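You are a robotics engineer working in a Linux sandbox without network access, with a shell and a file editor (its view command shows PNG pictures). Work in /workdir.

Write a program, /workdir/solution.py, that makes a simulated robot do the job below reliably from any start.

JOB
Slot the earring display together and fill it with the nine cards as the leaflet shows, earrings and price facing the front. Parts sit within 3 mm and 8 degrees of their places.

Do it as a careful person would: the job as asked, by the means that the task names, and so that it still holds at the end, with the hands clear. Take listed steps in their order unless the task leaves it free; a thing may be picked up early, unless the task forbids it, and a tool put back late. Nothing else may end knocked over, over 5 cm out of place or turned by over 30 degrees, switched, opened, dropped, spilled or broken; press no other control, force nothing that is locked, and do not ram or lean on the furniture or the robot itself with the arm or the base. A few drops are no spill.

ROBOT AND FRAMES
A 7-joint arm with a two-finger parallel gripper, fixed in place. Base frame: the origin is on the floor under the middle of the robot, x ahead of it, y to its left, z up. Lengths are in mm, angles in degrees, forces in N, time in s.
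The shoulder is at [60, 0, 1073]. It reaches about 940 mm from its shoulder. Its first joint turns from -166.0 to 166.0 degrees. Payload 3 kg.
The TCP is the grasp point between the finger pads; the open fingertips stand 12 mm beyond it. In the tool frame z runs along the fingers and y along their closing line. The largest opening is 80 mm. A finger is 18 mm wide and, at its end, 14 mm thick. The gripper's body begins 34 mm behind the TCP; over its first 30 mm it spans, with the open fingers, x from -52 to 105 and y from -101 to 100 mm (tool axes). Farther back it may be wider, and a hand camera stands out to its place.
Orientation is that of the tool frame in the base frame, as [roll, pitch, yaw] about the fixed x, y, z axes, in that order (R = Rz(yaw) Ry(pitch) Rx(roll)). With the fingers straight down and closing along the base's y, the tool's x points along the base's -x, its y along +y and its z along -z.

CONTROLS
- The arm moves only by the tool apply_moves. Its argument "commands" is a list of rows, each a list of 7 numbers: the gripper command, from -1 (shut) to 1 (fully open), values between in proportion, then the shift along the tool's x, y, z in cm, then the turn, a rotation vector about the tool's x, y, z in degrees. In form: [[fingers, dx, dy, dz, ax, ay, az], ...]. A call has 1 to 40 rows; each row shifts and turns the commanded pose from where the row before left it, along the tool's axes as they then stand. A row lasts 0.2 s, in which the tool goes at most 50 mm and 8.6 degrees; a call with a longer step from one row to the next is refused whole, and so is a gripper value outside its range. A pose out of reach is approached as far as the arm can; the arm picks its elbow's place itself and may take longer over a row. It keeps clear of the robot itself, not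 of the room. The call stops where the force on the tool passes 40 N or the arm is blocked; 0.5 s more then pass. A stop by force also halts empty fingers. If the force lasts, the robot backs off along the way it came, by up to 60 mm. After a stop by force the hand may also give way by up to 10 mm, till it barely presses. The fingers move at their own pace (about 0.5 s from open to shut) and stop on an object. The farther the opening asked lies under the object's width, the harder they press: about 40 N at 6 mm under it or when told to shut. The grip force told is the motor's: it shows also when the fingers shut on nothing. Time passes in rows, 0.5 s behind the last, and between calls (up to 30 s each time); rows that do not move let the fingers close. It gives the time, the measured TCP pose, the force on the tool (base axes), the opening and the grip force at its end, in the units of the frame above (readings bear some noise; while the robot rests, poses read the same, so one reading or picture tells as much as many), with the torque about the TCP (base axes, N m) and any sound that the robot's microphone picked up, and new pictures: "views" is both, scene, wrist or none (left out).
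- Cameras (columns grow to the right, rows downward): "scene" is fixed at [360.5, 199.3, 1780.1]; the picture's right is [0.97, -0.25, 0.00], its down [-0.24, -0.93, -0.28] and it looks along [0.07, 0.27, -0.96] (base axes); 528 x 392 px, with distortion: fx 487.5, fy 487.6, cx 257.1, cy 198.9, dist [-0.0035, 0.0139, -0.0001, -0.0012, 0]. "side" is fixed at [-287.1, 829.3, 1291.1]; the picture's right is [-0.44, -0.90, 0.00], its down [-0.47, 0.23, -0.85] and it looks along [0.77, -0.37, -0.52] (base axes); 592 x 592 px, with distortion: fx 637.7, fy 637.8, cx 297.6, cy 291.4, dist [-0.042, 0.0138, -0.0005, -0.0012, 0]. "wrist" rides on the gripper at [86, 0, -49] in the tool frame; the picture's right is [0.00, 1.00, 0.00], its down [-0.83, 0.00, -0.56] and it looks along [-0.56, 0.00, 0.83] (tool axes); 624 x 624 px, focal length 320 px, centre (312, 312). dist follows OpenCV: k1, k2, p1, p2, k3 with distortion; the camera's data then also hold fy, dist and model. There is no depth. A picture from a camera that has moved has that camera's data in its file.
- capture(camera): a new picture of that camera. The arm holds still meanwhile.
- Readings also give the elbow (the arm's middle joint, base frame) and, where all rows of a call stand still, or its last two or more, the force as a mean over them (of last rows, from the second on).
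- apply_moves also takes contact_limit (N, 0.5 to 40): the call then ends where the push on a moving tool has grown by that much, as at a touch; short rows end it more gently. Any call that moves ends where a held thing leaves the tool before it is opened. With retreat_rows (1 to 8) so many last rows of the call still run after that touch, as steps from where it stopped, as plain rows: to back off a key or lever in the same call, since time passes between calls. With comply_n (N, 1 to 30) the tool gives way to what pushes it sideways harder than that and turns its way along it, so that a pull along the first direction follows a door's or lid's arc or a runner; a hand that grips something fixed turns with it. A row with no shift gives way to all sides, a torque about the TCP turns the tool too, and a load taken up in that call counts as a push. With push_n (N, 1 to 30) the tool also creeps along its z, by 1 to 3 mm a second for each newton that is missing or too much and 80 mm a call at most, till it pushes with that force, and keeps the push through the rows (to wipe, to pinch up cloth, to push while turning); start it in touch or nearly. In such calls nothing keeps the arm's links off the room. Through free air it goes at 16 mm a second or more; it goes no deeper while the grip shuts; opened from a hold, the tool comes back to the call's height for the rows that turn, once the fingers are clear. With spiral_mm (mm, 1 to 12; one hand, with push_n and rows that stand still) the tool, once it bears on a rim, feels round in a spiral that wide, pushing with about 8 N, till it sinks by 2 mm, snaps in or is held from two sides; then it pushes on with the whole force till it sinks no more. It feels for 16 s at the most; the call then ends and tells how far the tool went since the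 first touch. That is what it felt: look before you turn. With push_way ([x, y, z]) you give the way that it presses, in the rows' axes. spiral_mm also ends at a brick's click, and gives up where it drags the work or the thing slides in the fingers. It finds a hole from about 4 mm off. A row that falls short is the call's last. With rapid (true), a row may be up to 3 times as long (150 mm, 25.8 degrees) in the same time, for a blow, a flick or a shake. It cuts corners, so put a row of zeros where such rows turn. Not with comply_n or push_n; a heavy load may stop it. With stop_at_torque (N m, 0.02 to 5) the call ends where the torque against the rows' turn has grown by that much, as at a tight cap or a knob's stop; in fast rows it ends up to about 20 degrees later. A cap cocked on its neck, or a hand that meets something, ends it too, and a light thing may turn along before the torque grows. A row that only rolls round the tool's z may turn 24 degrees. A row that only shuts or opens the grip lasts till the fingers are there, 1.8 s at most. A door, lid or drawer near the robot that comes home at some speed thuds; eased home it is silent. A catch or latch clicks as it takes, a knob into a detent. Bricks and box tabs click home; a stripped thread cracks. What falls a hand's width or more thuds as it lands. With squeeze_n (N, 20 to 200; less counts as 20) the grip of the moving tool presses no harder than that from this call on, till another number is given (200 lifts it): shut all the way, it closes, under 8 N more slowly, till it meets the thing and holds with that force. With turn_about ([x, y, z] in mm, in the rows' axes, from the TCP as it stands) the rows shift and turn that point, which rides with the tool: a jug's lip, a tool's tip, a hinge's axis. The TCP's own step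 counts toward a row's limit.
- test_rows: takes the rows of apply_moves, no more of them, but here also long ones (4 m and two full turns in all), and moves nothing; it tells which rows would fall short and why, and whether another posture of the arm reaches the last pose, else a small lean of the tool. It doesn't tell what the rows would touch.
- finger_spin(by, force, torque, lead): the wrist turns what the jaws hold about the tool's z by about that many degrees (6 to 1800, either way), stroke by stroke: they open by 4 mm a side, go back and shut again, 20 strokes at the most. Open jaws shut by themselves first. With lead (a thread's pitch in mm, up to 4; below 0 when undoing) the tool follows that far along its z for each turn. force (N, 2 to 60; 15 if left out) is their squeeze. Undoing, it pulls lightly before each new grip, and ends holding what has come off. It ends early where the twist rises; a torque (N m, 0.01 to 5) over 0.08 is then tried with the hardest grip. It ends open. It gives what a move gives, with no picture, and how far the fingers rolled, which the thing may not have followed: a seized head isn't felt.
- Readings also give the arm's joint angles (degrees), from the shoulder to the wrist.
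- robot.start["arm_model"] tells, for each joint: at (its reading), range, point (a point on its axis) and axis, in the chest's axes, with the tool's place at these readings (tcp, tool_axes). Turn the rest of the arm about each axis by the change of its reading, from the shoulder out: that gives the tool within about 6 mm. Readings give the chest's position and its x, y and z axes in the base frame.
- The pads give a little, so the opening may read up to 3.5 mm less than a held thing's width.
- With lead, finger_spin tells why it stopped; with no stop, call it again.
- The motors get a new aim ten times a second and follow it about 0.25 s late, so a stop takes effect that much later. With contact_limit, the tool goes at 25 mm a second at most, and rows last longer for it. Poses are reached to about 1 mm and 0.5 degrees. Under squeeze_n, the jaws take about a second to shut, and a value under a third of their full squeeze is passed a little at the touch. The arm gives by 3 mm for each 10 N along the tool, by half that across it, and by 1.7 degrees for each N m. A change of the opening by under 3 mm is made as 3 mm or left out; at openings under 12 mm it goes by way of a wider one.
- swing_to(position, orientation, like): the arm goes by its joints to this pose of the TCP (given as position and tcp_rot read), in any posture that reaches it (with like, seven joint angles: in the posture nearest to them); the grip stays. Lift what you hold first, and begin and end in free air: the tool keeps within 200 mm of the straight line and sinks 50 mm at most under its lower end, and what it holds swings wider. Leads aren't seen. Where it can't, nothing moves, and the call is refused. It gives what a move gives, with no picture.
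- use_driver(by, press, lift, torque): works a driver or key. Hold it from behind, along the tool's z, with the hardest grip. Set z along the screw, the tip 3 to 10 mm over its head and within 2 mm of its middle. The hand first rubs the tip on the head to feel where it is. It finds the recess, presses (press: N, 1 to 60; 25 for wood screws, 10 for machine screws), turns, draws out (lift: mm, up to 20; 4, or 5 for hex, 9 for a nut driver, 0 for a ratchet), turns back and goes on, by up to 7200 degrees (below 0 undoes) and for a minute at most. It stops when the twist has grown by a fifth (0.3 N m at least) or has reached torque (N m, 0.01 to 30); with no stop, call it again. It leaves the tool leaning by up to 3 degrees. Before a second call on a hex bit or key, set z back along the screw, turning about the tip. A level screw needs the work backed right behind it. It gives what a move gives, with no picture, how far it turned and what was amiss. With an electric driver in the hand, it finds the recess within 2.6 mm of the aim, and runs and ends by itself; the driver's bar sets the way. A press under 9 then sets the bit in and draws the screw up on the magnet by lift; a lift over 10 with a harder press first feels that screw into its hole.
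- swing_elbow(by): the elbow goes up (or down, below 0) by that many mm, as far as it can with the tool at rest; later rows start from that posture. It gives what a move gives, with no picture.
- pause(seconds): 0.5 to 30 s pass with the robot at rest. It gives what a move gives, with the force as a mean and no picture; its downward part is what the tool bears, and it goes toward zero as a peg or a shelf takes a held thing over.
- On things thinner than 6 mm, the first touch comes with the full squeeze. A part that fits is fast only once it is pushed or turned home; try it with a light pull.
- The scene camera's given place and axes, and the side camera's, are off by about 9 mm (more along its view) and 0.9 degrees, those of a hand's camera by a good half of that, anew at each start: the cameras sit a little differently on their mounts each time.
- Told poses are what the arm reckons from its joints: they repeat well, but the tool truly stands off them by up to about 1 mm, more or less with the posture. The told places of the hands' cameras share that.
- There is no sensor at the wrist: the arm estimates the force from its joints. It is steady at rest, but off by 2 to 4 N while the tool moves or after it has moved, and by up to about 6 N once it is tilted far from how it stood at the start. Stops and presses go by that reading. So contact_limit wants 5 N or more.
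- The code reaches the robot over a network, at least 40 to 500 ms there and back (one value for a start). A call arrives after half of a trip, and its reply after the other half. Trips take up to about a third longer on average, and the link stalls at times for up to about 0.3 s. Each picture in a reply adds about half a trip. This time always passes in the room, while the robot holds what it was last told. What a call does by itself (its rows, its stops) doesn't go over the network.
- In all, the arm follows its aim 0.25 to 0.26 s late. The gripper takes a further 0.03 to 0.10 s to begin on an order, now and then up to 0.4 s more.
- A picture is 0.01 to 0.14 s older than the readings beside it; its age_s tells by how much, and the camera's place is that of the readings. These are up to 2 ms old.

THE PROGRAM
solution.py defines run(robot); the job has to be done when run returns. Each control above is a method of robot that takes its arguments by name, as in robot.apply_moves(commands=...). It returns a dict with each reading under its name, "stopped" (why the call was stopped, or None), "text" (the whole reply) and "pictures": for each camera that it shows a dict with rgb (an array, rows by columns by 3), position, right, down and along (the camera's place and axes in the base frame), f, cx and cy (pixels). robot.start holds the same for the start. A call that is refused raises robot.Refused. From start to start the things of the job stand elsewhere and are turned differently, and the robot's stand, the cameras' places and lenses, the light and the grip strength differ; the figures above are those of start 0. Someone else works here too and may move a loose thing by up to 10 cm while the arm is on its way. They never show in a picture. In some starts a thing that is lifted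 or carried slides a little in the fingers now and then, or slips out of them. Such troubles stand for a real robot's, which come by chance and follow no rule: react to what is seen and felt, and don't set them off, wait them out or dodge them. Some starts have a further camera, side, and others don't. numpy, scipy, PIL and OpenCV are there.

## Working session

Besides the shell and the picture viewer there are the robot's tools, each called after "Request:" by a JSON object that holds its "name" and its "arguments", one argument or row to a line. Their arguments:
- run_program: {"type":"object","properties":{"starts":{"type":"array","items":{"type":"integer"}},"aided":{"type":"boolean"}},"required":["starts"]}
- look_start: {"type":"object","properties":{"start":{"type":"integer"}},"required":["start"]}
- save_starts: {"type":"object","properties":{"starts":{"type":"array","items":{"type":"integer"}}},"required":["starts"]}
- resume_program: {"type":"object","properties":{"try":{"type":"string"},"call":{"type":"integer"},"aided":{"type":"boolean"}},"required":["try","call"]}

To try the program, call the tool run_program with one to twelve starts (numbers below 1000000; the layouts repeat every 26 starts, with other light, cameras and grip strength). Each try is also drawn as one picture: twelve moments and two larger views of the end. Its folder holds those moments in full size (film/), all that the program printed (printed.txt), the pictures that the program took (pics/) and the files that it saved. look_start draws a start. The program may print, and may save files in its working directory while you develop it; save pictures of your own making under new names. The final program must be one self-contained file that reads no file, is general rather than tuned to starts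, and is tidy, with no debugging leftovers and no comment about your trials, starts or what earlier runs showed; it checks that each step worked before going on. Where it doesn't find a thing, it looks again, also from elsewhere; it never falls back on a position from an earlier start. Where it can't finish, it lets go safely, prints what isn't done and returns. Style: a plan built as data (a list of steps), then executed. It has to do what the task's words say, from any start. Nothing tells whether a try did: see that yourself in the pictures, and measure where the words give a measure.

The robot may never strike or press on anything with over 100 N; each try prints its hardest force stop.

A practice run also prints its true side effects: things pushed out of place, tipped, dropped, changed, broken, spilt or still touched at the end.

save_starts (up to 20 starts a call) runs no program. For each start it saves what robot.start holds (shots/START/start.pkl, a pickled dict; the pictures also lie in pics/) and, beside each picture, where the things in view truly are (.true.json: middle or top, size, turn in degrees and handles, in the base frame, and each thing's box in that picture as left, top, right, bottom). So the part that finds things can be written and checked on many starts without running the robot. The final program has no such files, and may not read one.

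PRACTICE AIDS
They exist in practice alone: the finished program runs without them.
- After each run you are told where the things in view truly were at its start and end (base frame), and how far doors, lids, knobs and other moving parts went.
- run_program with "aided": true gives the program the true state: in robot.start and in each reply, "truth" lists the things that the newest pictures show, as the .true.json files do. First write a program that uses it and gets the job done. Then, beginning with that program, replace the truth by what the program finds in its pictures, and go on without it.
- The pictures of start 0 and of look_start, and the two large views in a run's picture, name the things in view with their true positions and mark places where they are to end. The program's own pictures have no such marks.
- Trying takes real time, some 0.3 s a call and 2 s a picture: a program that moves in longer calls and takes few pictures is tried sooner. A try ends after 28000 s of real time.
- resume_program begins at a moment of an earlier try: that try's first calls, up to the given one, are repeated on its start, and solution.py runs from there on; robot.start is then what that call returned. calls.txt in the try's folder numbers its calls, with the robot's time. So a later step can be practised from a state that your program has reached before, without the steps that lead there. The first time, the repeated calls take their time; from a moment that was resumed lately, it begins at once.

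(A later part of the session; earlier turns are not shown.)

```bash
cd /workdir && ls && wc -l src/*.py && cat final.sh build.sh && cat src/d_job.py
```

```text
__pycache__
build.sh
dev
final.sh
lg.sh
log.txt
m1.png
m2.png
pics
rc.sh
runs
shots
solution.py
src
src_v1
src_v10
src_v11
src_v2
src_v3
src_v4
src_v5
src_v6
src_v7
src_v8
src_v9
start0
tr.py
v1.png
v2.png
  333 src/a_geom.py
  424 src/b_vision.py
  149 src/c_arm.py
 1093 src/d_job.py
 1999 total
#!/bin/sh
cd /workdir && cat src/a_geom.py src/b_vision.py src/c_arm.py src/d_job.py | grep -v '^ *note(' > solution.py && python3 -m py_compile solution.py && wc -l solution.py && ! grep -n 'note(' solution.py
#!/bin/sh
cd /workdir && cat src/a_geom.py src/b_vision.py src/c_arm.py src/d_job.py dev/hooks.py $@ > solution.py && python3 -m py_compile solution.py


# ---------------------------------------------------------------- the plan

@dataclass
class Step:
    """A part goes into its support, to the seat in the support's frame, sliding in by depth.

    The leaflet leaves the order free among the steps of one stage.
    """
    stage: str
    name: str
    shape: Shape
    support: str
    seat: np.ndarray
    depth: float

    @property
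    def place(self):
        """The seat in the tray's frame."""
        under = [step.place for step in PLAN if step.name == self.support]
        return under[0] @ self.seat if under else self.seat


# Sides and rails are set toward the back of their play, as the cards lean forward in theirs.
ROWS = {"front": ("pink", "teal", "black"), "middle": ("teal", "black", "pink"),
        "top": ("black", "pink", "teal")}
PLAN = [
    Step("sides", "left side", SIDE, "base", shift(-90, 15.4, 4) @ spin(z=90), 10),
    Step("sides", "right side", SIDE, "base", shift(90, 15.4, 4) @ spin(z=90), 10),
    Step("rails", "front rail", RAIL, "base", shift(0, -26.4, 25), 11),
    Step("rails", "middle rail", RAIL, "base", shift(0, 13.6, 55), 11),
    Step("rails", "top rail", RAIL, "base", shift(0, 53.6, 85), 11),
    Step("cones", "left cone", CONE, "base", shift(-102, -66, 14), 10),
    Step("cones", "right cone", CONE, "base", shift(102, -66, 14), 10),
    Step("plaque", "plaque", PLAQUE, "base", shift(0, -68, 4), 10),
] + [Step(row, f"{colour} card of the {row} row", card, f"{row} rail",
          shift(70 * (colours.index(colour) - 1), 0.1, 10), 10)
     for row, colours in ROWS.items() for colour, card in CARDS.items()]

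BASE_VIEWS = [hand(0, -15, 120), hand(0, 20, 105, 0, 20), hand(20, 0, 140, 90),
              hand(10, 0, 105, 90, 25), hand(0, 10, 150, 170)]
ON_LEFT, ON_RIGHT = (SIDE, RAIL), (*CARDS.values(), PLAQUE, CONE)
SURVEY = [(ON_LEFT, hand(-290, -20, 230)), (ON_LEFT, hand(-340, -40, 200, -30)),
          (ON_RIGHT, hand(250, -30, 220)), (ON_RIGHT, hand(330, -20, 190))]
AREAS = [(450, -50), (450, 60), (270, -30), (-270, -30), (0, -60), (-450, -20)]
REVIEW, PARKED = hand(0, -50, 190, 0, 15), hand(0, -120, 300, 0, -10)

# The tray and the table, the other goods that may lie on it, and the board with the leaflet.
GROUND = np.array([box(MAT_X + RIM, (TRAY_EDGE, MAT_Y[1] + RIM), (-50, 0)),
                   box(900, (TABLE_EDGE, 600), (-50, -TABLE_DROP))])
GOODS = np.array([box((430 * s, 900 * s), (TABLE_EDGE, 600), (-50, 30)) for s in (-1, 1)])
LEAFLET_POSE, LEAFLET = shift(0, 144, 0) @ spin(x=-30), box(218, (0, 20), (-12, 420))[None]

# How well a fit has to be rated, and how far a part may be from where it is thought to be.
CERTAIN, SURE, LIKELY, POSSIBLE = 0.9, 0.82, 0.7, 0.48
IN_RACK, ON_FLAT = (1.5, 1.5, 0.4, 2.5, 0.1, 0.5), (3, 3, 0.5, 0.4, 0.4, 3)
IN_SEAT, IN_NOTCHES = (1, 1, 1.5, 2, 0.5, 0.5), (0.3, 1.5, 0.7, 0.15, 0.15, 0.3)
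NUDGED, SHOVED = (2, 2, 0.7, 0.15, 0.15, 0.4), (15, 15, 0.7, 0.15, 0.15, 3)
FIRM_IN_HAND, SUNK_IN_HAND = (0.3, 0.6, 0.3, 2, 0.3, 0.25), (0.4, 0.6, 11, 2, 0.5, 0.25)
ASTRAY, ASTRAY_IN_HAND = (2, 2, 2, 3, 3, 3), (2, 0.6, 2, 2, 3, 1)
ASKEW, PUSHED = (2, 1, 4, 3, 5, 1), (4, 4, 2, 3, 3, 8)

ATTEMPTS = 24

# Where room for putting a part down is looked for.
AT_FRONT = [shift(x, -95, 0) for x in span(330, 15)]
ON_MAT = [shift(y=y) @ T for T in AT_FRONT for y in (-18, 0, 25, 50, 95)]
ON_BASE = [shift(x, y, 14) for x in span(45, 15) for y in (-30, 0, 30)]

# A part first enters its seat by ENTRY. Where it doesn't, it is tried a little to each side.
ENTRY = 6.0
ACROSS, ALONG = (0, -1.2, 1.2, -2.4, 2.4, -3.6, 3.6), (0, 1.3, -1.3, 2.6, -2.6, 4, -4)
AROUND = sorted(product(ALONG, ACROSS), key=norm)[:21]


@dataclass
class Spot:
    """Where a part may be put: its seat in a support's frame, and how deep it slides in there."""
    support: Thing
    seat: np.ndarray
    depth: float = 0.0
    cost: float = 0.0

    @property
    def T(self):
        return self.support.T @ self.seat


def resting(shape, turn):
    """The pose of a part, so turned, that rests with its middle over the origin."""
    T = shift(*-apply(turn, shape.middle)) @ turn
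    return shift(z=-apply(T, shape.corners)[:, 2].min()) @ T


FLAT = [spin(x=90), spin(z=180) @ spin(x=-90)]


def brink(board):
    """Where (y) the middle of a flat board lies when it just sticks out over the table's edge."""
    overhang = board.middle[1] - board.corners[:, 1].min()
    return max(TABLE_EDGE - 6 + overhang, TRAY_EDGE + overhang / 4)


def stances(shape, fallen):
    """The ways in which a part may stand in the tray's frame, or lie if it may have fallen."""
    if shape is RAIL:
        return [spin(z=a) for a in span(90, 2)]
    if shape is SIDE:
        return [spin(z=0), spin(z=180)]
    if shape is CONE:
        return [np.eye(4)] + [resting(CONE, spin(z=a) @ spin(y=tilt)) for a in range(0, 360, 12)
                              for tilt in (90, 104.4) if fallen]
    return [spin(x=a) for a in ((0,) if shape is PLAQUE else (0, 3, 5.5, -5.5))]


@dataclass
class Grasp:
    """A way to take a part: the tool in the part's frame, and the part in the tool's once lifted.

    The fingers come with that opening and close to that width. A scoop first goes through the
    (pose, opening) of its swing, one pad at that slant under the rim (z outward, y upward).
    """
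    cost: float
    T: np.ndarray
    opening: float
    width: float
    held: np.ndarray = None
    swing: tuple = ()
    rim: np.ndarray = None
    slant: float = 0.0

    def __post_init__(self):
        self.held = inv(self.T) if self.held is None else self.held

    @property
    def release(self):
        return min(self.opening, self.width + 16)

    def risk(self, part, on_mat):
        """Grows where a scoop's pad is so steep that it may shove the board and not raise it."""
        if not self.slant:
            return 0.0
        rise = heading((part.T @ self.rim)[2, 1:3])
        steep = rise + self.slant - rise * abs(rise) / 50 - (50 if on_mat else 46)
        return max(0, steep) if rise < 95 else np.inf


def usual_grasps(shape, firm):
    """A cone's tip and a rail's end do for carrying too, but give no firm grasp."""
    pads = [(5 * i, hand(x, 0, z, 90, pitch)) for i, (x, z) in enumerate(shape.holds)
            for pitch in span(135 if shape is CONE else 55, 5)]
    if shape is CONE and not firm:
        pads += [(10 + abs(roll) / 4, hand(0, 0, 47, 90, pitch) @ spin(x=roll))
                 for pitch in span(30, 5) for roll in (0, -8, 8)]
    if shape is RAIL and not firm:
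        pads += [(x / 5, hand(s * x, 0, 10, 90)) for x in (55, 75, 90, 100, 108) for s in (-1, 1)]
    turns = [(0, a) for a in range(0, 360, 8)] if shape is CONE else [(0, 0), (3, 180)]
    return [Grasp(cost + more, about((T[0, 3], 0, 0), spin(z=a)) @ T @ shift(z=-6),
                  shape.opening, shape.width) for cost, T in pads for more, a in turns]


def pinches(shape):
    """A stiff board that lies flat is taken by two of its edges."""
    return [Grasp(20 - 3 * deep + abs(x) / 10, shift(x, 0, z) @ spin(y=turn) @ spin(x=face)
                  @ hand(0, 0, 12 * np.cos(a) + 9.3 * abs(np.sin(a)) - deep, yaw, np.degrees(a)),
                  width + 14, width)
            for x, z, turn, width in shape.pinches
            for face, yaw, deep in product((90, -90), (0, 180), (0, 1, 2, 3))
            for a in np.radians(span(55, 5))]


def scoop(shape, rim, up, yaw, slant, deep, wider):
    """One finger reaches deep past a board's rim, at a slant to its face.

    Its pad raises the board about the far edge, pushing a little so that the rim stays on it.
    The wider the fingers open, the farther the hand can lean before it meets the table. They
    close only once the board lies almost flat against the pad, which stays put meanwhile.
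    """
    length = -apply(inv(rim), shape.corners)[:, 2].min()
    thickness = shape.width / 2 + (up * shape.boxes[:, :, 1]).max()
    a = np.radians(slant)
    narrow = (thickness + 1 + deep * np.sin(a)) / np.cos(a) + 7
    openings = np.linspace(min(80, narrow + wider), narrow, 1 + wider // 6)
    start = shift(y=-up * shape.width / 2) @ spin(x=-up * slant)
    tools = [start @ hand(0, up * (opening / 2 - 1.1), 12 - deep, yaw) for opening in openings]
    pad = apply(start, (0, -up * (1.1 - shape.width / 2), 0))
    raised = np.arcsin(max(0, np.sin(a) - (narrow - shape.width) / 2 * np.cos(a) / length))
    arc = [rim @ shift(*(0, up * length * np.sin(b), length * (np.cos(b) - 1) - push) - pad)
           for b, push in np.linspace((0, 1), (raised, 1 + 4 * a), 8)]
    swing = [(T @ tools[0], openings[0]) for T in arc] + list(zip(arc[-1] @ tools, openings))
    aside = abs(apply(inv(rim), shape.middle)[0])
    return Grasp(5 + slant / 8 + wider / 20 + 70 / deep + aside / 4, rim @ tools[0], openings[0],
                 shape.width, inv(rim @ hand(0, 0, 12 - deep + slant / 35, yaw)),
                 swing, rim @ spin(z=90 - 90 * up), slant)


def scoops(shape):
    rims = [shift(x, 0, z) @ spin(y=outward) for x, z, outward in shape.rims]
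    ways = (scoop(shape, *how, slant, deep, wider)
            for *how, slant, deep in product(rims, (-1, 1), (90, 270), (0, 22, 36, 46, 55, 62, 70),
                                             (3.5, 4.7, 6, 8, 10))
            for wider in (0, 28, 60) if slant > 30 or not wider)
    return [way for way in ways if clearance(inv(way.held), finger_boxes(shape.width),
                                             [(np.eye(4), shape.boxes)]) > -1]


@lru_cache(maxsize=None)
def grasps(shape, firm, astray):
    ways = usual_grasps(shape, firm)
    if astray:
        ways += scoops(shape) + pinches(shape)
    return [way for way in ways if clearance(way.T, HAND_BOXES, [(np.eye(4), shape.boxes)]) > 1.5]


def pushes(part):
    """Ways to push a lying part about through its middle: (cost, point, normal, direction)."""
    points, _, *faces = part.shape.samples(8)
    first, second = np.array(faces) @ part.T[:3, :3].T
    for point, *normals in zip(apply(part.T, points), first, second):
        side, top = sorted(normals, key=lambda normal: normal[2])
        for veer in span(20, 10) if top[2] > 0.8 > side[2] else ():
            way = apply(spin(z=heading(part.middle - point) + veer), (1, 0, 0))
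            glance = between(way, -side * (1, 1, 0))
            if glance < 42:
                yield abs(veer) / 4 + glance / 6, point, side, way


def pushers(tray, point, normal, way):
    """Poses of shut fingers behind the point of an edge, their tips on the mat or on a level
    with a rack or the base: (cost, tool, opening, distance to the first touch)."""
    glance = np.radians(between(way, -normal * (1, 1, 0)))
    for level in (0, 10, 12, 14, max(0, point[2] - 7)):
        overlap = point[2] - level
        for yaw, pitch in product(range(0, 360, 30), span(25, 25)):
            a, b = np.radians((yaw, pitch))
            slack = 3 / np.cos(glance)
            bulk = (14.3 * abs(np.cos(a)) + 9.3 * abs(np.sin(a))) / np.cos(glance)
            start = shift(*(point - (bulk + slack) * way)[:2], level + 0.5) @ spin(z=heading(normal))
            if overlap > 1.2 or not level:
                yield (12 / max(1, overlap) + abs(pitch) / 4 + 4 * bool(yaw % 90),
                       tray @ start @ hand(0, 0, 12 * np.cos(b) + 9.3 * abs(np.sin(b)), yaw, pitch),
                       0, slack)


def squared(T, shape, grasp):
    """A part's pose in the tool frame, once the pads have centred it and turned it flat."""
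    if shape is CONE:
        turn = np.cross(T[:3, 2], T[:3, 2] * (1, 0, 1))
    else:
        across = T[:3, np.abs(T[1, :3]).argmax()]
        turn = np.cross(across, (0, np.sign(across[1]), 0))
    T = spin(*np.degrees(turn)) @ T
    return shift(y=-(T @ inv(grasp.held))[1, 3]) @ T


def play(part):
    return ASTRAY if part.astray else IN_RACK if part.racked else ON_FLAT


def misfit(part, T):
    """How far a part is from the pose T: the shift of its foot, and its turn."""
    off = inv(T) @ part.T
    if part.shape is CONE:
        return norm(off[:3, 3]), between(off[:3, 2], (0, 0, 1))
    return norm(off[:3, 3]), min(norm(rotvec(off @ spin(z=a))) for a in part.shape.turns)


class Insertion:
    """Feels the held part into a spot: first across the slot, then along it.

    A board is tilted so that the corner at one end (-1 or 1) of its foot goes in ahead, well
    inside the slot. That corner slides to the slot's end, and the board swings in about it.
    Other parts (end 0) go in level. Places are those of the corner, in the spot's frame.
    """

    def __init__(self, arm, spot, end):
        self.arm, self.held, self.spot, self.end = arm, arm.held, spot, end
        self.foot = end * self.held.shape.foot
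        self.tilt = end and np.degrees(np.arcsin((ENTRY + 2.5) / (2 * self.foot)))
        self.inside, self.entered = self.foot - 5 * end, spot.depth - ENTRY

    def tool(self, x, y, z, tilted=True):
        return self.spot.T @ shift(x, y, z) @ spin(y=self.tilt * tilted) @ shift(-self.foot) \
            @ inv(self.held.T)

    def place(self, x=None):
        return apply(inv(self.spot.T) @ self.arm.T @ self.held.T,
                     (self.foot if x is None else x, 0, 0))

    def descend(self, offset, z):
        arm, x, y = self.arm, self.inside + offset[0], offset[1]
        over = self.tool(x, y, self.spot.depth + 4)
        arm.move(self.tool(x, y, self.place()[2]))
        if arm.feel(over):
            arm.settle(over, apply(self.held.T, (self.foot, 0, 0)))
            arm.feel(self.tool(x, y, z), 10.0, step=2.0)
        note("in", offset, self.place() - (self.inside, 0, 0))

    def withdraw(self):
        self.arm.move(shift(z=10 + max(0, self.spot.depth - self.place()[2])) @ self.arm.T, step=10)

    def sound(self):
        """A touch on the rim tells how low the part hangs in the fingers."""
        shape = self.held.shape
        self.descend((0, 5.5 + shape.width / 2 * bool(shape.foot)), self.spot.depth - 15)
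        sunk = max(self.place()[2] - self.spot.depth + 0.5, -8 if self.held.astray else -1.5)
        self.held.T = inv(self.arm.T) @ shift(z=-sunk) @ self.arm.T @ self.held.T
        self.withdraw()

    def swing_in(self, along, y):
        arm = self.arm
        if self.end or along:
            arm.feel(self.tool(self.foot + self.end + along, y, self.entered), step=2.0)
< truncated lines 354-821 >
...to(seats, laid([np.eye(4)], count=5))
        elif shape is SIDE:
            turns = [spin(z=a) @ turn for a in span(90, 45) for turn in FLAT]
            yield leading_to(seats, laid(turns, ON_MAT + ON_BASE))
        elif shape is CONE:
            leaning = [spin(z=a) @ spin(y=tilt) for a in range(0, 360, 90) for tilt in (12, 24)]
            standing = [Spot(self.base, T, cost=between(T[:3, 2], (0, 0, 1)) / 4)
                        for T in laid([np.eye(4)] + leaning)]
            yield standing
            yield leading_to(standing, laid([spin(z=a) @ spin(y=104.4) for a in range(0, 360, 45)]))
        elif part.astray:
            if shape.pinches:
                y = brink(Thing(shape, FLAT[0]))
                yield leading_to(seats, laid(FLAT, [shift(T[0, 3], y) for T in AT_FRONT], 4))
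            tipped = [spin(z=-a) @ spin(x=20) @ spin(y=a) for a in (90, 180, 270)]
            places = self.free_places(part, AT_FRONT, resting(shape, FLAT[0]))
            yield [Spot(self.base, T @ shift(*apply(turn, (0, 20, 0))[:2]) @ resting(shape, turn))
                   for T in islice(places, 3) for turn in tipped]

    def view_of(self, shape, grasp):
        """A pose over a grasp from which the part shows well; thin parts are seen from aside."""
        aside = grasp[:3, 1] * -np.sign(grasp[:3, 1] @ (self.tray[:3, 1] + self.tray[:3, 0] / 2))
        return shift(*aside * (50 if shape.width < 10 else 0)) @ shift(z=50) @ grasp

    # Taking and putting

    def pick(self, part, grasp):
        arm, shape = self.arm, part.shape
        note("grasp", grasp.T[:3, 3], grasp.T[:3, 2], lean(part.T @ grasp.T), float(grasp.opening), float(grasp.slant), float(grasp.risk(part, part.lowest < self.tray[2, 3] + 5)), float(part.astray), inv(grasp.held)[:3, 3])
        arm.opening, doubtful = grasp.opening, [replace(part)] * (2 if part.quality < LIKELY else 1)
        views = [] if part.astray else [self.view_of(shape, part.T @ grasp.T)]
        seen = self.examine(part, play(part), views)
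        if seen.quality < (POSSIBLE if shape is CONE else LIKELY):
            self.phantoms += doubtful
            raise Mishap(f"the {shape.name} is not where it was")
        self.loose.remove(part)
        part, tool = seen, seen.T @ grasp.T
        self.register(part)
        if part.astray and (lean(tool) > 60 or self.room(tool, grasp.opening, part) < -1):
            raise Mishap(f"the {shape.name} lies otherwise than it seemed")
        self.travel(backed_off(tool, 50))
        if not arm.approach(tool, np.clip(20 + part.corners[:, 2].max() - tool[2, 3], 15, 50)):
            self.shunned += [tool] * 3
            arm.move(backed_off(arm.T, 50), step=15)
            raise Mishap("the fingers met something")
        held = squared(inv(arm.T) @ tool @ grasp.held, shape, grasp)
        if grasp.swing:
            swing, openings = zip(*grasp.swing)
            arm.follow([arm.T, *part.T @ swing], openings, contact_limit=8.0)
            note("swing", (arm.T - part.T @ swing[-1])[:3, 3], arm.reply["wrist_force"])
        arm.grip(0)
        note("grip", arm.gap, (inv(tool) @ arm.T)[:3, 3], arm.reply["wrist_force"])
        if not 0.05 < arm.gap < grasp.width + 2:
            arm.grip(grasp.opening)
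            arm.move(backed_off(arm.T, 50), step=15)
            if part.quality < SURE:
                self.phantoms += doubtful
            if part.astray:
                self.shunned.append(tool)
                self.misses += 1
            raise Mishap(f"the fingers missed the {shape.name}")
        self.loose.remove(part)
        self.grasp, self.misses = grasp, 0
        self.origin = [] if part.astray else [Spot(self.base, inv(self.tray) @ part.T)]
        if part.racked:
            self.origin = [Spot(Thing(shape, levelled(part.T)), np.eye(4), shape.holder[1, 2])]
        arm.held = Thing(shape, held, astray=part.astray)
        self.lift(part)

    def lift(self, part):
        """Raises the part just taken. If it is stuck or slides far in the fingers, it is set back."""
        arm, tool = self.arm, self.arm.T
        raised = shift(z=30) @ tool
        if not (arm.feel(raised, 20.0) if part.astray else arm.move(raised, step=10)):
            arm.feel(tool, 10.0)
            self.let_go(part)
            self.shunned.append(tool)
            raise Mishap(f"the {part.shape.name} did not lift")
        if self.look_in_hand(arm.shot()) > 10 and not part.astray:
            arm.feel(tool, 10.0, step=3.0)
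            if (arm.T @ arm.held.T)[2, 3] < part.T[2, 3] + 4:
                self.let_go(part)
            raise Mishap(f"the {part.shape.name} slid in the fingers")

    def push(self, part, first, last, move):
        """Pushes a lying part along by its rear edge, and looks where it has got to."""
        arm = self.arm
        note("slide", apply(inv(self.tray), first[:3, 3]), apply(inv(self.tray), last[:3, 3]), rotvec(inv(self.tray @ hand(0, 0, 0)) @ first))
        arm.grip(0)
        self.travel(shift(z=30) @ first)
        smooth = arm.approach(first, 15, 1.3) and arm.feel(last, 9.0, step=4.0)
        note("slid", (inv(last) @ arm.T)[:3, 3], arm.reply["wrist_force"])
        arm.move(shift(z=30) @ arm.T, step=15)
        arm.grip(part.shape.opening)
        self.overview()
        self.loose.remove(part)
        self.misses, there = 0, shift(*move) @ part.T
        seen = self.examine(replace(part, T=there), PUSHED)
        note("lies", apply(inv(self.tray), seen.middle), (inv(self.tray) @ seen.T)[:3, 1], (inv(self.tray) @ seen.T)[:3, 2], seen.quality)
        if seen.quality > CERTAIN:
            self.loose.append(seen)
        else:
            self.lost.append((part.shape, there))
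        if not smooth or seen.quality > CERTAIN and norm(seen.middle - part.middle) < 2:
            self.shunned += [first] * 2

    def look_in_hand(self, shot):
        """Measures the held part anew, and tells how far it has sunk in the fingers.

        A card shows only edge on here, so how low it hangs is left to be felt.
        """
        held, tool = self.arm.held, self.arm.T
        thing = replace(held, T=tool @ squared(held.T, held.shape, self.grasp))
        level = np.cross(tool[:3, 1], (0, 0, 1))
        pads = shift(*apply(tool, (0, 0, 6))) @ spin(z=heading(level))
        thin = held.shape in CARDS.values()
        seen = locate(thing, [shot], [], ASTRAY_IN_HAND if held.astray and not thin else FIRM_IN_HAND, pads)
        if not thin:
            sunk = locate(thing, [shot], [], SUNK_IN_HAND, pads)
            if sunk.T[2, 3] < seen.T[2, 3] - 2 and sunk.quality > seen.quality + 0.05:
                seen = sunk
        note("in hand", (seen.T - thing.T)[:3, 3] @ pads[:3, :3], rotvec(inv(pads) @ seen.T @ inv(thing.T) @ pads), seen.quality, seen.quality)
        if seen.quality > POSSIBLE:
            held.T = inv(tool) @ seen.T
        return thing.T[2, 3] - (tool @ held.T)[2, 3]

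    def look_at(self, support, shot):
        self.track(shot)
        if support.shape is RAIL:
            seen = self.measure(support, [shot], IN_NOTCHES)
            note("support", (inv(support.T) @ seen.T)[:3, 3], rotvec(inv(support.T) @ seen.T), seen.quality)
            support.T = seen.T if seen.quality > LIKELY else support.T

    def put(self, spot):
        """Sets the held part down at the spot and lets go. Gives it as it stands."""
        arm, held = self.arm, self.arm.held
        for _ in range(2):
            self.travel(shift(z=spot.depth + 20) @ spot.T @ inv(held.T))
            shot = arm.shot()
            self.look_in_hand(shot)
            self.look_at(spot.support, shot)
            if not spot.depth:
                arm.feel(shift(z=-4) @ spot.T @ inv(held.T), step=3.0)
            if not spot.depth or Insertion(arm, spot, self.leading_end(spot)).run():
                part = Thing(held.shape, spot.T, astray=held.astray)
                self.let_go(part)
                return part
        raise Mishap(f"the {held.shape.name} does not go in")

    def let_go(self, part):
        arm = self.arm
        arm.grip(self.grasp.release)
        arm.move(backed_off(arm.T, 22 + part.corners[:, 2].max() - arm.T[2, 3]), step=15)

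    def put_away(self, seats=()):
        """Frees the hand: the part goes back where it came from, or to a stopover, or is at
        least set down gently where there is room."""
        arm, held = self.arm, self.arm.held
        if not held:
            return
        part = replace(held, T=arm.T @ held.T)
        for spots in chain([self.origin], self.stopovers(part, seats)):
            try:
                way = self.seating(part, replace(self.grasp, held=held.T), spots)
                if way:
                    self.put(way[1])
            except Mishap as why:
                print(f"putting the {held.shape.name} away: {why}")
            if not arm.held:
                return
        turn = resting(part.shape, pose((inv(self.tray) @ arm.T @ held.T)[:3, :3]))
        place = next(self.free_places(part, ON_MAT + ON_BASE, turn), shift(-270, -45, 20))
        tool = self.tray @ place @ turn @ inv(held.T)
        self.travel(shift(z=40) @ tool, exact=False)
        arm.feel(shift(z=-60) @ arm.T)
        self.let_go(replace(held, T=arm.T @ held.T))

    # Checking

    def check(self, step, views=(), strict=False):
        """Looks for a step's part at its seat. Only if it sits in its place is the step done."""
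        seat = self.seat(step).T
        part = self.placed.setdefault(step.name, Thing(step.shape, seat))
        seen = self.examine(part, IN_SEAT, views)
        if seen.quality < LIKELY:
            part.astray = True
            seen = self.examine(part, ASKEW)
        del self.placed[step.name]
        away, turn = misfit(seen, self.tray @ step.place)
        note("check", away, turn, seen.quality)
        sits = away < 3 and turn < (3 if step.shape is RAIL else 8)
        if seen.quality < LIKELY:
            self.lost.append((step.shape, seat))
        elif sits and not (strict and self.leans_back(seen)):
            self.placed[step.name] = replace(seen, astray=False)
        else:
            self.loose.append(replace(seen, astray=True))

    def leans_back(self, part):
        return part.shape in CARDS.values() and part.T[:3, 2] @ self.tray[:3, 1] > 0.04

    def review(self):
        """Looks the display over. A part that carries no other and is amiss gets done again."""
        shot = self.overview()
        for step in (step for step in PLAN if step.shape not in (SIDE, RAIL)):
            part = self.placed[step.name]
            seen = self.measure(part, [shot], IN_SEAT)
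            note("review", step.name, apply(inv(self.tray), seen.middle), misfit(seen, part.T), seen.quality)
            if seen.quality < LIKELY or misfit(seen, part.T)[0] > 2.5 or self.leans_back(seen):
                self.check(step, strict=True)

    # Doing a step

    def attempt(self, step):
        """Takes a part to the step's seat or, where no one grasp will do for that, nearer to it."""
        shape = step.shape
        if self.missing(shape) > 0:
            lost = [inv(self.tray) @ shift(*T[:3, 3]) for s, T in self.lost[::-1] if s is shape]
            self.search(shape, [T[:2, 3] for T in distinct(lost, shape, 80)])
        if not any(t.shape is shape for t in self.loose):
            self.search(shape, AREAS)
        if not any(t.shape is shape for t in self.loose):
            raise DeadEnd(f"no {shape.name} can be found")
        part, grasp, spot = self.choose(shape, self.seat(step))
        if not grasp:
            self.push(part, *spot)
            return
        self.pick(part, grasp)
        part = self.put(spot)
        if misfit(part, self.seat(step).T)[0] < 1:
            self.placed[step.name] = part
            self.track(self.arm.shot())
            self.check(step, [self.view_of(shape, part.T @ inv(grasp.held))])
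            if step.name not in self.placed:
                raise Mishap(f"the {shape.name} does not sit in its place")
            return
        note("stopover", apply(inv(self.tray), part.T[:3, 3]), part.T[:3, 2])
        if shape.foot and not spot.depth:
            self.lost.append((shape, shift(*part.middle)))
            return
        if shape is CONE and part.T[2, 2] > 0.5:
            part.T = shift(*part.T[:2, 3], self.tray[2, 3])
        self.loose.append(Thing(shape, part.T, racked=bool(spot.depth), quality=1.0))

    def recover(self, step):
        """Frees the hand and finds out anew where everything is."""
        arm = self.arm
        self.put_away([self.seat(step)])
        strays = [t for t in self.loose if t.astray and t.shape is step.shape]
        lost = [(step.shape, shift(*t.middle)) for t in strays] + [(step.shape, arm.T)]
        self.loose = [t for t in self.loose if t not in strays]
        arm.grip(max(arm.opening, step.shape.opening))
        self.overview()
        self.survey()
        if self.missing(step.shape) > 0:
            self.check(step)
        self.lost += lost

    def carry_out(self, step):
        """Tries a step until it is done or seems hopeless for now."""
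        dead_ends = 0
        for _ in range(ATTEMPTS):
            try:
                if self.troubled:
                    self.recover(self.troubled)
                self.troubled = None
                if step.name not in self.placed:
                    self.attempt(step)
            except Mishap as why:
                print(f"{step.name}: {why}")
                note("MISHAP", why)
                self.troubled = self.troubled or step
                dead_ends += isinstance(why, DeadEnd)
            if step.name in self.placed or dead_ends == 2:
                return

    def undone(self, steps=PLAN):
        return [step for step in steps if step.name not in self.placed]

    def work(self):
        """Goes through the plan. A step that fails gets another go after the rest of its stage."""
        for _, stage in groupby(self.undone(), lambda step: step.stage):
            stage = list(stage)
            for _ in range(2):
                for step in self.undone(stage):
                    note("==", step.name)
                    self.carry_out(step)
            if self.undone(stage):
                raise Mishap(f"the {self.undone(stage)[0].name} could not be fitted")

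    def stand_down(self):
        """Lets go of what the hand may hold, and takes the hand clear."""
        self.put_away()
        self.travel(self.tray @ PARKED)


def run(robot):
    job = Job(robot)
    try:
        job.find_base()
        try:
            job.survey()
            for _ in range(3):
                if job.undone():
                    job.work()
                    job.review()
        finally:
            job.stand_down()
    except (Mishap, robot.Refused) as why:
        print(f"Stopped: {why}")
    undone = ", ".join(step.name for step in job.undone())
    print(f"Not done: {undone}" if undone else "All is in place.")
```

```bash
cd /workdir && sed -n 352,600p src/d_job.py
```

```text
    @property
    def tray(self):
        return self.base.T

    def parts(self, but=None):
        return [t.solid for t in (*self.loose, *self.placed.values()) if t is not but]

    def racks(self):
        return [t.rack for t in self.holders]

    def obstacles(self, but=None):
        return self.parts(but) + self.racks() + [(self.tray @ LEAFLET_POSE, LEAFLET)]

    def solids(self, but=None):
        return self.obstacles(but) + [(self.tray, GROUND)]

    def hiders(self, but=None):
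        held = self.arm.held
        return self.parts(but) + self.racks() \
            + ([(self.arm.T @ held.T, held.shape.boxes)] if held else [])

    def missing(self, shape):
        return sum(step.shape is shape and step.name not in self.placed for step in PLAN) \
            - sum(t.shape is shape for t in self.loose)

    def register(self, part):
        """Notes a loose part, and the rack that it stands in."""
        self.loose.append(part)
        if part.racked and part.quality > LIKELY:
            others = [t for t in self.holders if norm(t.middle - part.middle) > 15]
            self.holders = others + [Thing(part.shape, levelled(part.T), racked=True)]

    def seat(self, step):
        return Spot(self.placed[step.support], step.seat, step.depth)

    def ground(self, around, reach, step):
        """Places on the tray, the base and the table, about a point of the tray's frame."""
        x, y = (grid(span(reach[0], step), span(reach[1], step)) + around[:2]).T
        z = np.where(off_mat(x, y) < RIM + 6, 0, -TABLE_DROP) + 14 * (abs(x) < 125) * (abs(y) < 85)
        return apply(self.tray, np.c_[x, y, z][y > TABLE_EDGE])

    # Finding things

    def find_tray(self):
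        """Roughly the tray's frame; the arm goes aside if it may be hiding it."""
        arm = self.arm
        home = shift(*arm.T[:2, 3] * (360 / norm(arm.T[:2, 3]) - 1), 30) @ arm.T
        yield tray_in(self.robot.start["pictures"]["scene"])
        for aside in (45, -45, 80):
            arm.move(spin(z=aside) @ home)
            yield tray_in(self.robot.capture(camera="scene")["pictures"]["scene"])

    def find_base(self):
        """Finds the display's base, and with it how the hand camera really sits on its mount."""
        arm = self.arm
        for tray in (tray for tray, score in self.find_tray() if score > 0.35):
            arm.move(tray @ hand(0, -20, 270))
            shots = [arm.shot()]
            firsts = [base_in(shots[0], tray, 45, 56, 4.5)]
            note("first", firsts[0].quality)
            if firsts[0].quality < POSSIBLE:
                continue
            tray = levelled(firsts[0].T)
            for view in BASE_VIEWS:
                arm.move(tray @ view)
                shots.append(arm.shot())
                firsts.append(base_in(shots[-1], tray, 24, 24, 1.5))
            base = fit(Thing(BASE, tray), shots, [], (10, 10, 10, 1, 1, 3), tray, (2.5, 3, 2, 2),
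                       firsts, mount_sigmas=(5, 5, 5, 0.6, 0.6, 0.6))
            note("base", base.T[:3, 3], rotvec(base.T), base.quality, shots[0].mount[:3, 3])
            if base.quality > LIKELY:
                arm.mount, self.base.T = shots[0].mount, levelled(base.T)
                return
            arm.move(tray @ hand(0, -20, 270))
        raise Mishap("the display's base can't be found")

    def track(self, shot, sigmas=NUDGED, tries=1500):
        """The tray slides when it is pushed, so all on it is moved to where the base shows."""
        seen = locate(self.base, [shot], self.hiders(self.base), sigmas, tries=tries)
        note("track", (inv(self.tray) @ seen.T)[:3, 3], rotvec(inv(self.tray) @ seen.T), seen.quality)
        if seen.quality > LIKELY:
            slide = shift(z=self.tray[2, 3] - seen.T[2, 3]) @ levelled(seen.T) @ inv(self.tray)
            for thing in (*self.loose, *self.placed.values(), *self.holders):
                thing.T = slide @ thing.T
        return seen.quality

    def overview(self):
        shot = self.shot_from(self.tray @ REVIEW)
        if self.track(shot) < SURE:
            self.track(shot, SHOVED, 10000)
        return shot

    def measure(self, part, shots, sigmas=None, tries=1500):
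        sigmas = play(part) if sigmas is None else sigmas
        return locate(part, shots, self.hiders(part), sigmas, levelled(part.T), tries)

    def unknown(self, thing):
        """Whether there is room for a thing where it seems to be."""
        if thing.racked:
            room = clearance(*thing.rack, self.parts() + [t.rack for t in self.loose if t.racked])
        elif thing.astray:
            room = clearance(*thing.solid, self.parts() + [(self.tray, GROUND)]) + 9
        else:
            room = clearance(*thing.solid, self.solids())
            if thing.shape is RAIL:
                room = min(room, apply(inv(self.tray), thing.middle)[1] - TRAY_EDGE)

        def alike(others):
            return [t for t in others if t.shape is thing.shape]

        known = alike(self.loose + list(self.placed.values()))
        failures = sum(t.astray == thing.astray and norm(t.middle - thing.middle) < thing.shape.radius
                       and clearance(*thing.solid, [t.solid]) < 4 for t in alike(self.phantoms))
        return room > -3 and failures < 2 and all(norm(t.middle - thing.middle) > 15 for t in known)

    def sightings(self, shape, shots, places, fallen=False):
        """Time and again, the best fit of a part of this kind where none is known to be."""
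        racked = shape.holder is not None
        turns = [pose(self.tray[:3, :3]) @ turn for turn in stances(shape, fallen)]
        ranked = islice(distinct(rank(shape, shots, turns, places, racked), shape, 8), 80)
        guesses, fits = [Thing(shape, T, racked) for T in ranked], {}
        while True:
            for guess in islice(filter(self.unknown, guesses), 5):
                fits[guess] = fits.get(guess) or self.measure(guess, shots, tries=300)
            yield max(filter(self.unknown, fits.values()), key=lambda t: t.quality,
                      default=Thing(shape, self.tray))

    def stray(self, hint, shots, around):
        """The best fit of a part like the hint, near it or elsewhere, that may lie any way."""
        shape = hint.shape
        known = [(t.shape.colour, t.solid) for t in (*self.loose, *self.placed.values())] \
            + [("wood", rack) for rack in self.racks()] \
            + [("mat", (self.tray, box(MAT_X, MAT_Y, (-50, 0.1))[None]))]
        alike = [solid for colour, solid in known if colour == shape.colour] \
            + [(self.tray, GROUND), (self.tray @ LEAFLET_POSE, LEAFLET)]
        unlike = [solid for colour, solid in known if colour != shape.colour]
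        poses = hunt(shape, shots, alike, unlike, self.tray @ shift(*around))
        guesses = filter(self.unknown, (Thing(shape, T, astray=True) for T in distinct(poses, shape, 4)))
        fits = [self.measure(guess, shots, tries=600) for guess in islice(guesses, 4)]
        fits.append(self.measure(Thing(shape, hint.T, astray=True), shots, np.multiply(ASTRAY, 2.5)))
        return max(filter(self.unknown, fits), key=lambda t: t.quality, default=Thing(shape, self.tray))

    def survey(self):
        """Finds the parts in stock from above. One that turns up anew gets a closer look."""
        former = self.loose + self.holders
        self.loose = [t for t in self.loose if t.astray]
        places = self.ground((0, -10), (440, 150), 2.5)
        for shapes, view in SURVEY:
            shot = any(map(self.missing, shapes)) and self.shot_from(self.tray @ view)
            for shape in filter(self.missing, shapes):
                for part in islice(self.sightings(shape, [shot], places), 5):
                    if part.quality < (LIKELY if part.racked else SURE):
                        break
                    if former and all(norm(t.middle - part.middle) > 12 for t in former):
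                        part.quality = self.examine(part, play(part)).quality
                    note("found", part.shape.name, apply(inv(self.tray), part.T[:3, 3]), part.quality)
                    if part.quality > LIKELY:
                        self.register(part)
                    else:
                        self.phantoms += [part] * 2
                    if not self.missing(shape):
                        break

    def outlooks(self, point, distance):
        """Poses of the hand from which to see a point, each from a new side, the front first."""
        here = shift(*point) @ pose(self.tray[:3, :3])
        options = [(abs(yaw) / 30, here @ hand(0, 0, 0, yaw, pitch) @ shift(z=-distance),
                    self.arm.opening) for yaw in span(150, 30) for pitch in span(30, 15)]
        sights = []
        for _, tool, _ in sorted(self.possible(options), key=lambda o: o[0]):
            sight = point - apply(tool, CAMERA)
            if all(between(sight, other) > 25 for other in sights):
                sights.append(sight)
                yield tool

    def shot_from(self, view):
        self.travel(view, exact=False)
        return self.arm.shot()

    def search(self, shape, areas):
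        """Looks at one area after the other, from several sides, for a part that is missing."""
        best = Thing(shape, self.tray)
        for x, y in areas:
            views = self.outlooks(apply(self.tray, (x, y, 0)), 170)
            shots = [self.shot_from(view) for view in islice(views, 4)]
            seen = next(self.sightings(shape, shots, self.ground((x, y), (120, 120), 3), True))
            note("search", (x, y), len(shots), apply(inv(self.tray), seen.middle), seen.quality)
            if seen.quality < SURE and len(shots) > 1:
                stray = self.stray(seen, shots, (x, y))
                note("stray", apply(inv(self.tray), stray.middle), stray.quality)
                seen = stray if stray.quality > seen.quality + 0.03 else seen
            if seen.astray and seen.quality > POSSIBLE:
                seen = right_way_round(self.examine(seen, ASTRAY), shots, self.hiders(), self.tray)
                note("lies", apply(inv(self.tray), seen.middle), (inv(self.tray) @ seen.T)[:3, 1], (inv(self.tray) @ seen.T)[:3, 2], seen.quality)
            best = max(best, seen, key=lambda t: t.quality)
            if best.quality > (SURE if best.astray else LIKELY):
                break
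        if best.quality > POSSIBLE:
            self.register(best)

    def examine(self, part, sigmas, views=()):
        """The part as it shows from two sides, and from more while that leaves doubt."""
        more = self.outlooks(part.middle, 60 + part.shape.radius)
        shots, seen = [], Thing(part.shape, part.T)
        for view in islice(chain(islice(more, 2 - len(views)), views, more), 4):
            shots.append(self.shot_from(view))
            if len(shots) > 1 + part.astray:
                seen = self.measure(part, shots, np.multiply(sigmas, len(shots) - 1 - part.astray))
                note("look", apply(inv(self.tray), seen.T[:3, 3]), rotvec(inv(part.T) @ seen.T), seen.quality)
                if seen.quality > SURE:
                    break
        return right_way_round(seen, shots, self.hiders(part), part.T) if part.astray else seen

    # Getting about

    def room(self, tool, opening, but=None):
        return min(clearance(tool, HAND_BOXES, self.solids(but) + [(self.tray, GOODS)]),
                   clearance(tool, finger_boxes(opening), self.solids(but)))

    def travel(self, goal, exact=True):
        """Goes to the goal, no higher than need be, and by feel where there is little room."""
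        arm, held = self.arm, self.arm.held

        def roomy(tool, margin=6):
            return self.room(tool, max(arm.gap, arm.opening)) > margin

        def free(tool):
            return roomy(tool, 10) and \
                (not held or clearance(tool @ held.T, held.shape.boxes, self.solids()) > 22)

        def lowest_roomy(high, low):
            return [high, *takewhile(roomy, arm.path([low], 6.0, False, start=high))][-1]

        def crept(a, b):
            return np.allclose(a, b) or arm.feel(b, 12.0)

        arm.mend_posture(goal, self.tray @ PARKED)
        for height in min(arm.T[2, 3], goal[2, 3]) + np.arange(0, 400, 10):
            way = [shift(z=max(0, height - T[2, 3])) @ T for T in (arm.T, goal)]
            if all(map(free, arm.path(way[1:], 20.0, False, start=way[0]))):
                break
        first, last = lowest_roomy(way[0], arm.T), lowest_roomy(way[1], goal)
        note("tight", norm(first - arm.T), norm(last - goal), only=norm(first - arm.T) + norm(last - goal) > 0.1)
        if not (crept(arm.T, first) and arm.move(*way, last) and crept(last, goal)):
            self.shunned += [goal] * (3 if arm.stopped else 1)
            note("not reached", apply(inv(self.tray), goal[:3, 3]), lean(goal), spare_reach(goal), arm.joints)
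            if exact or arm.stopped:
                raise Mishap(f"the arm did not get there ({arm.stopped or 'out of reach'})")
```

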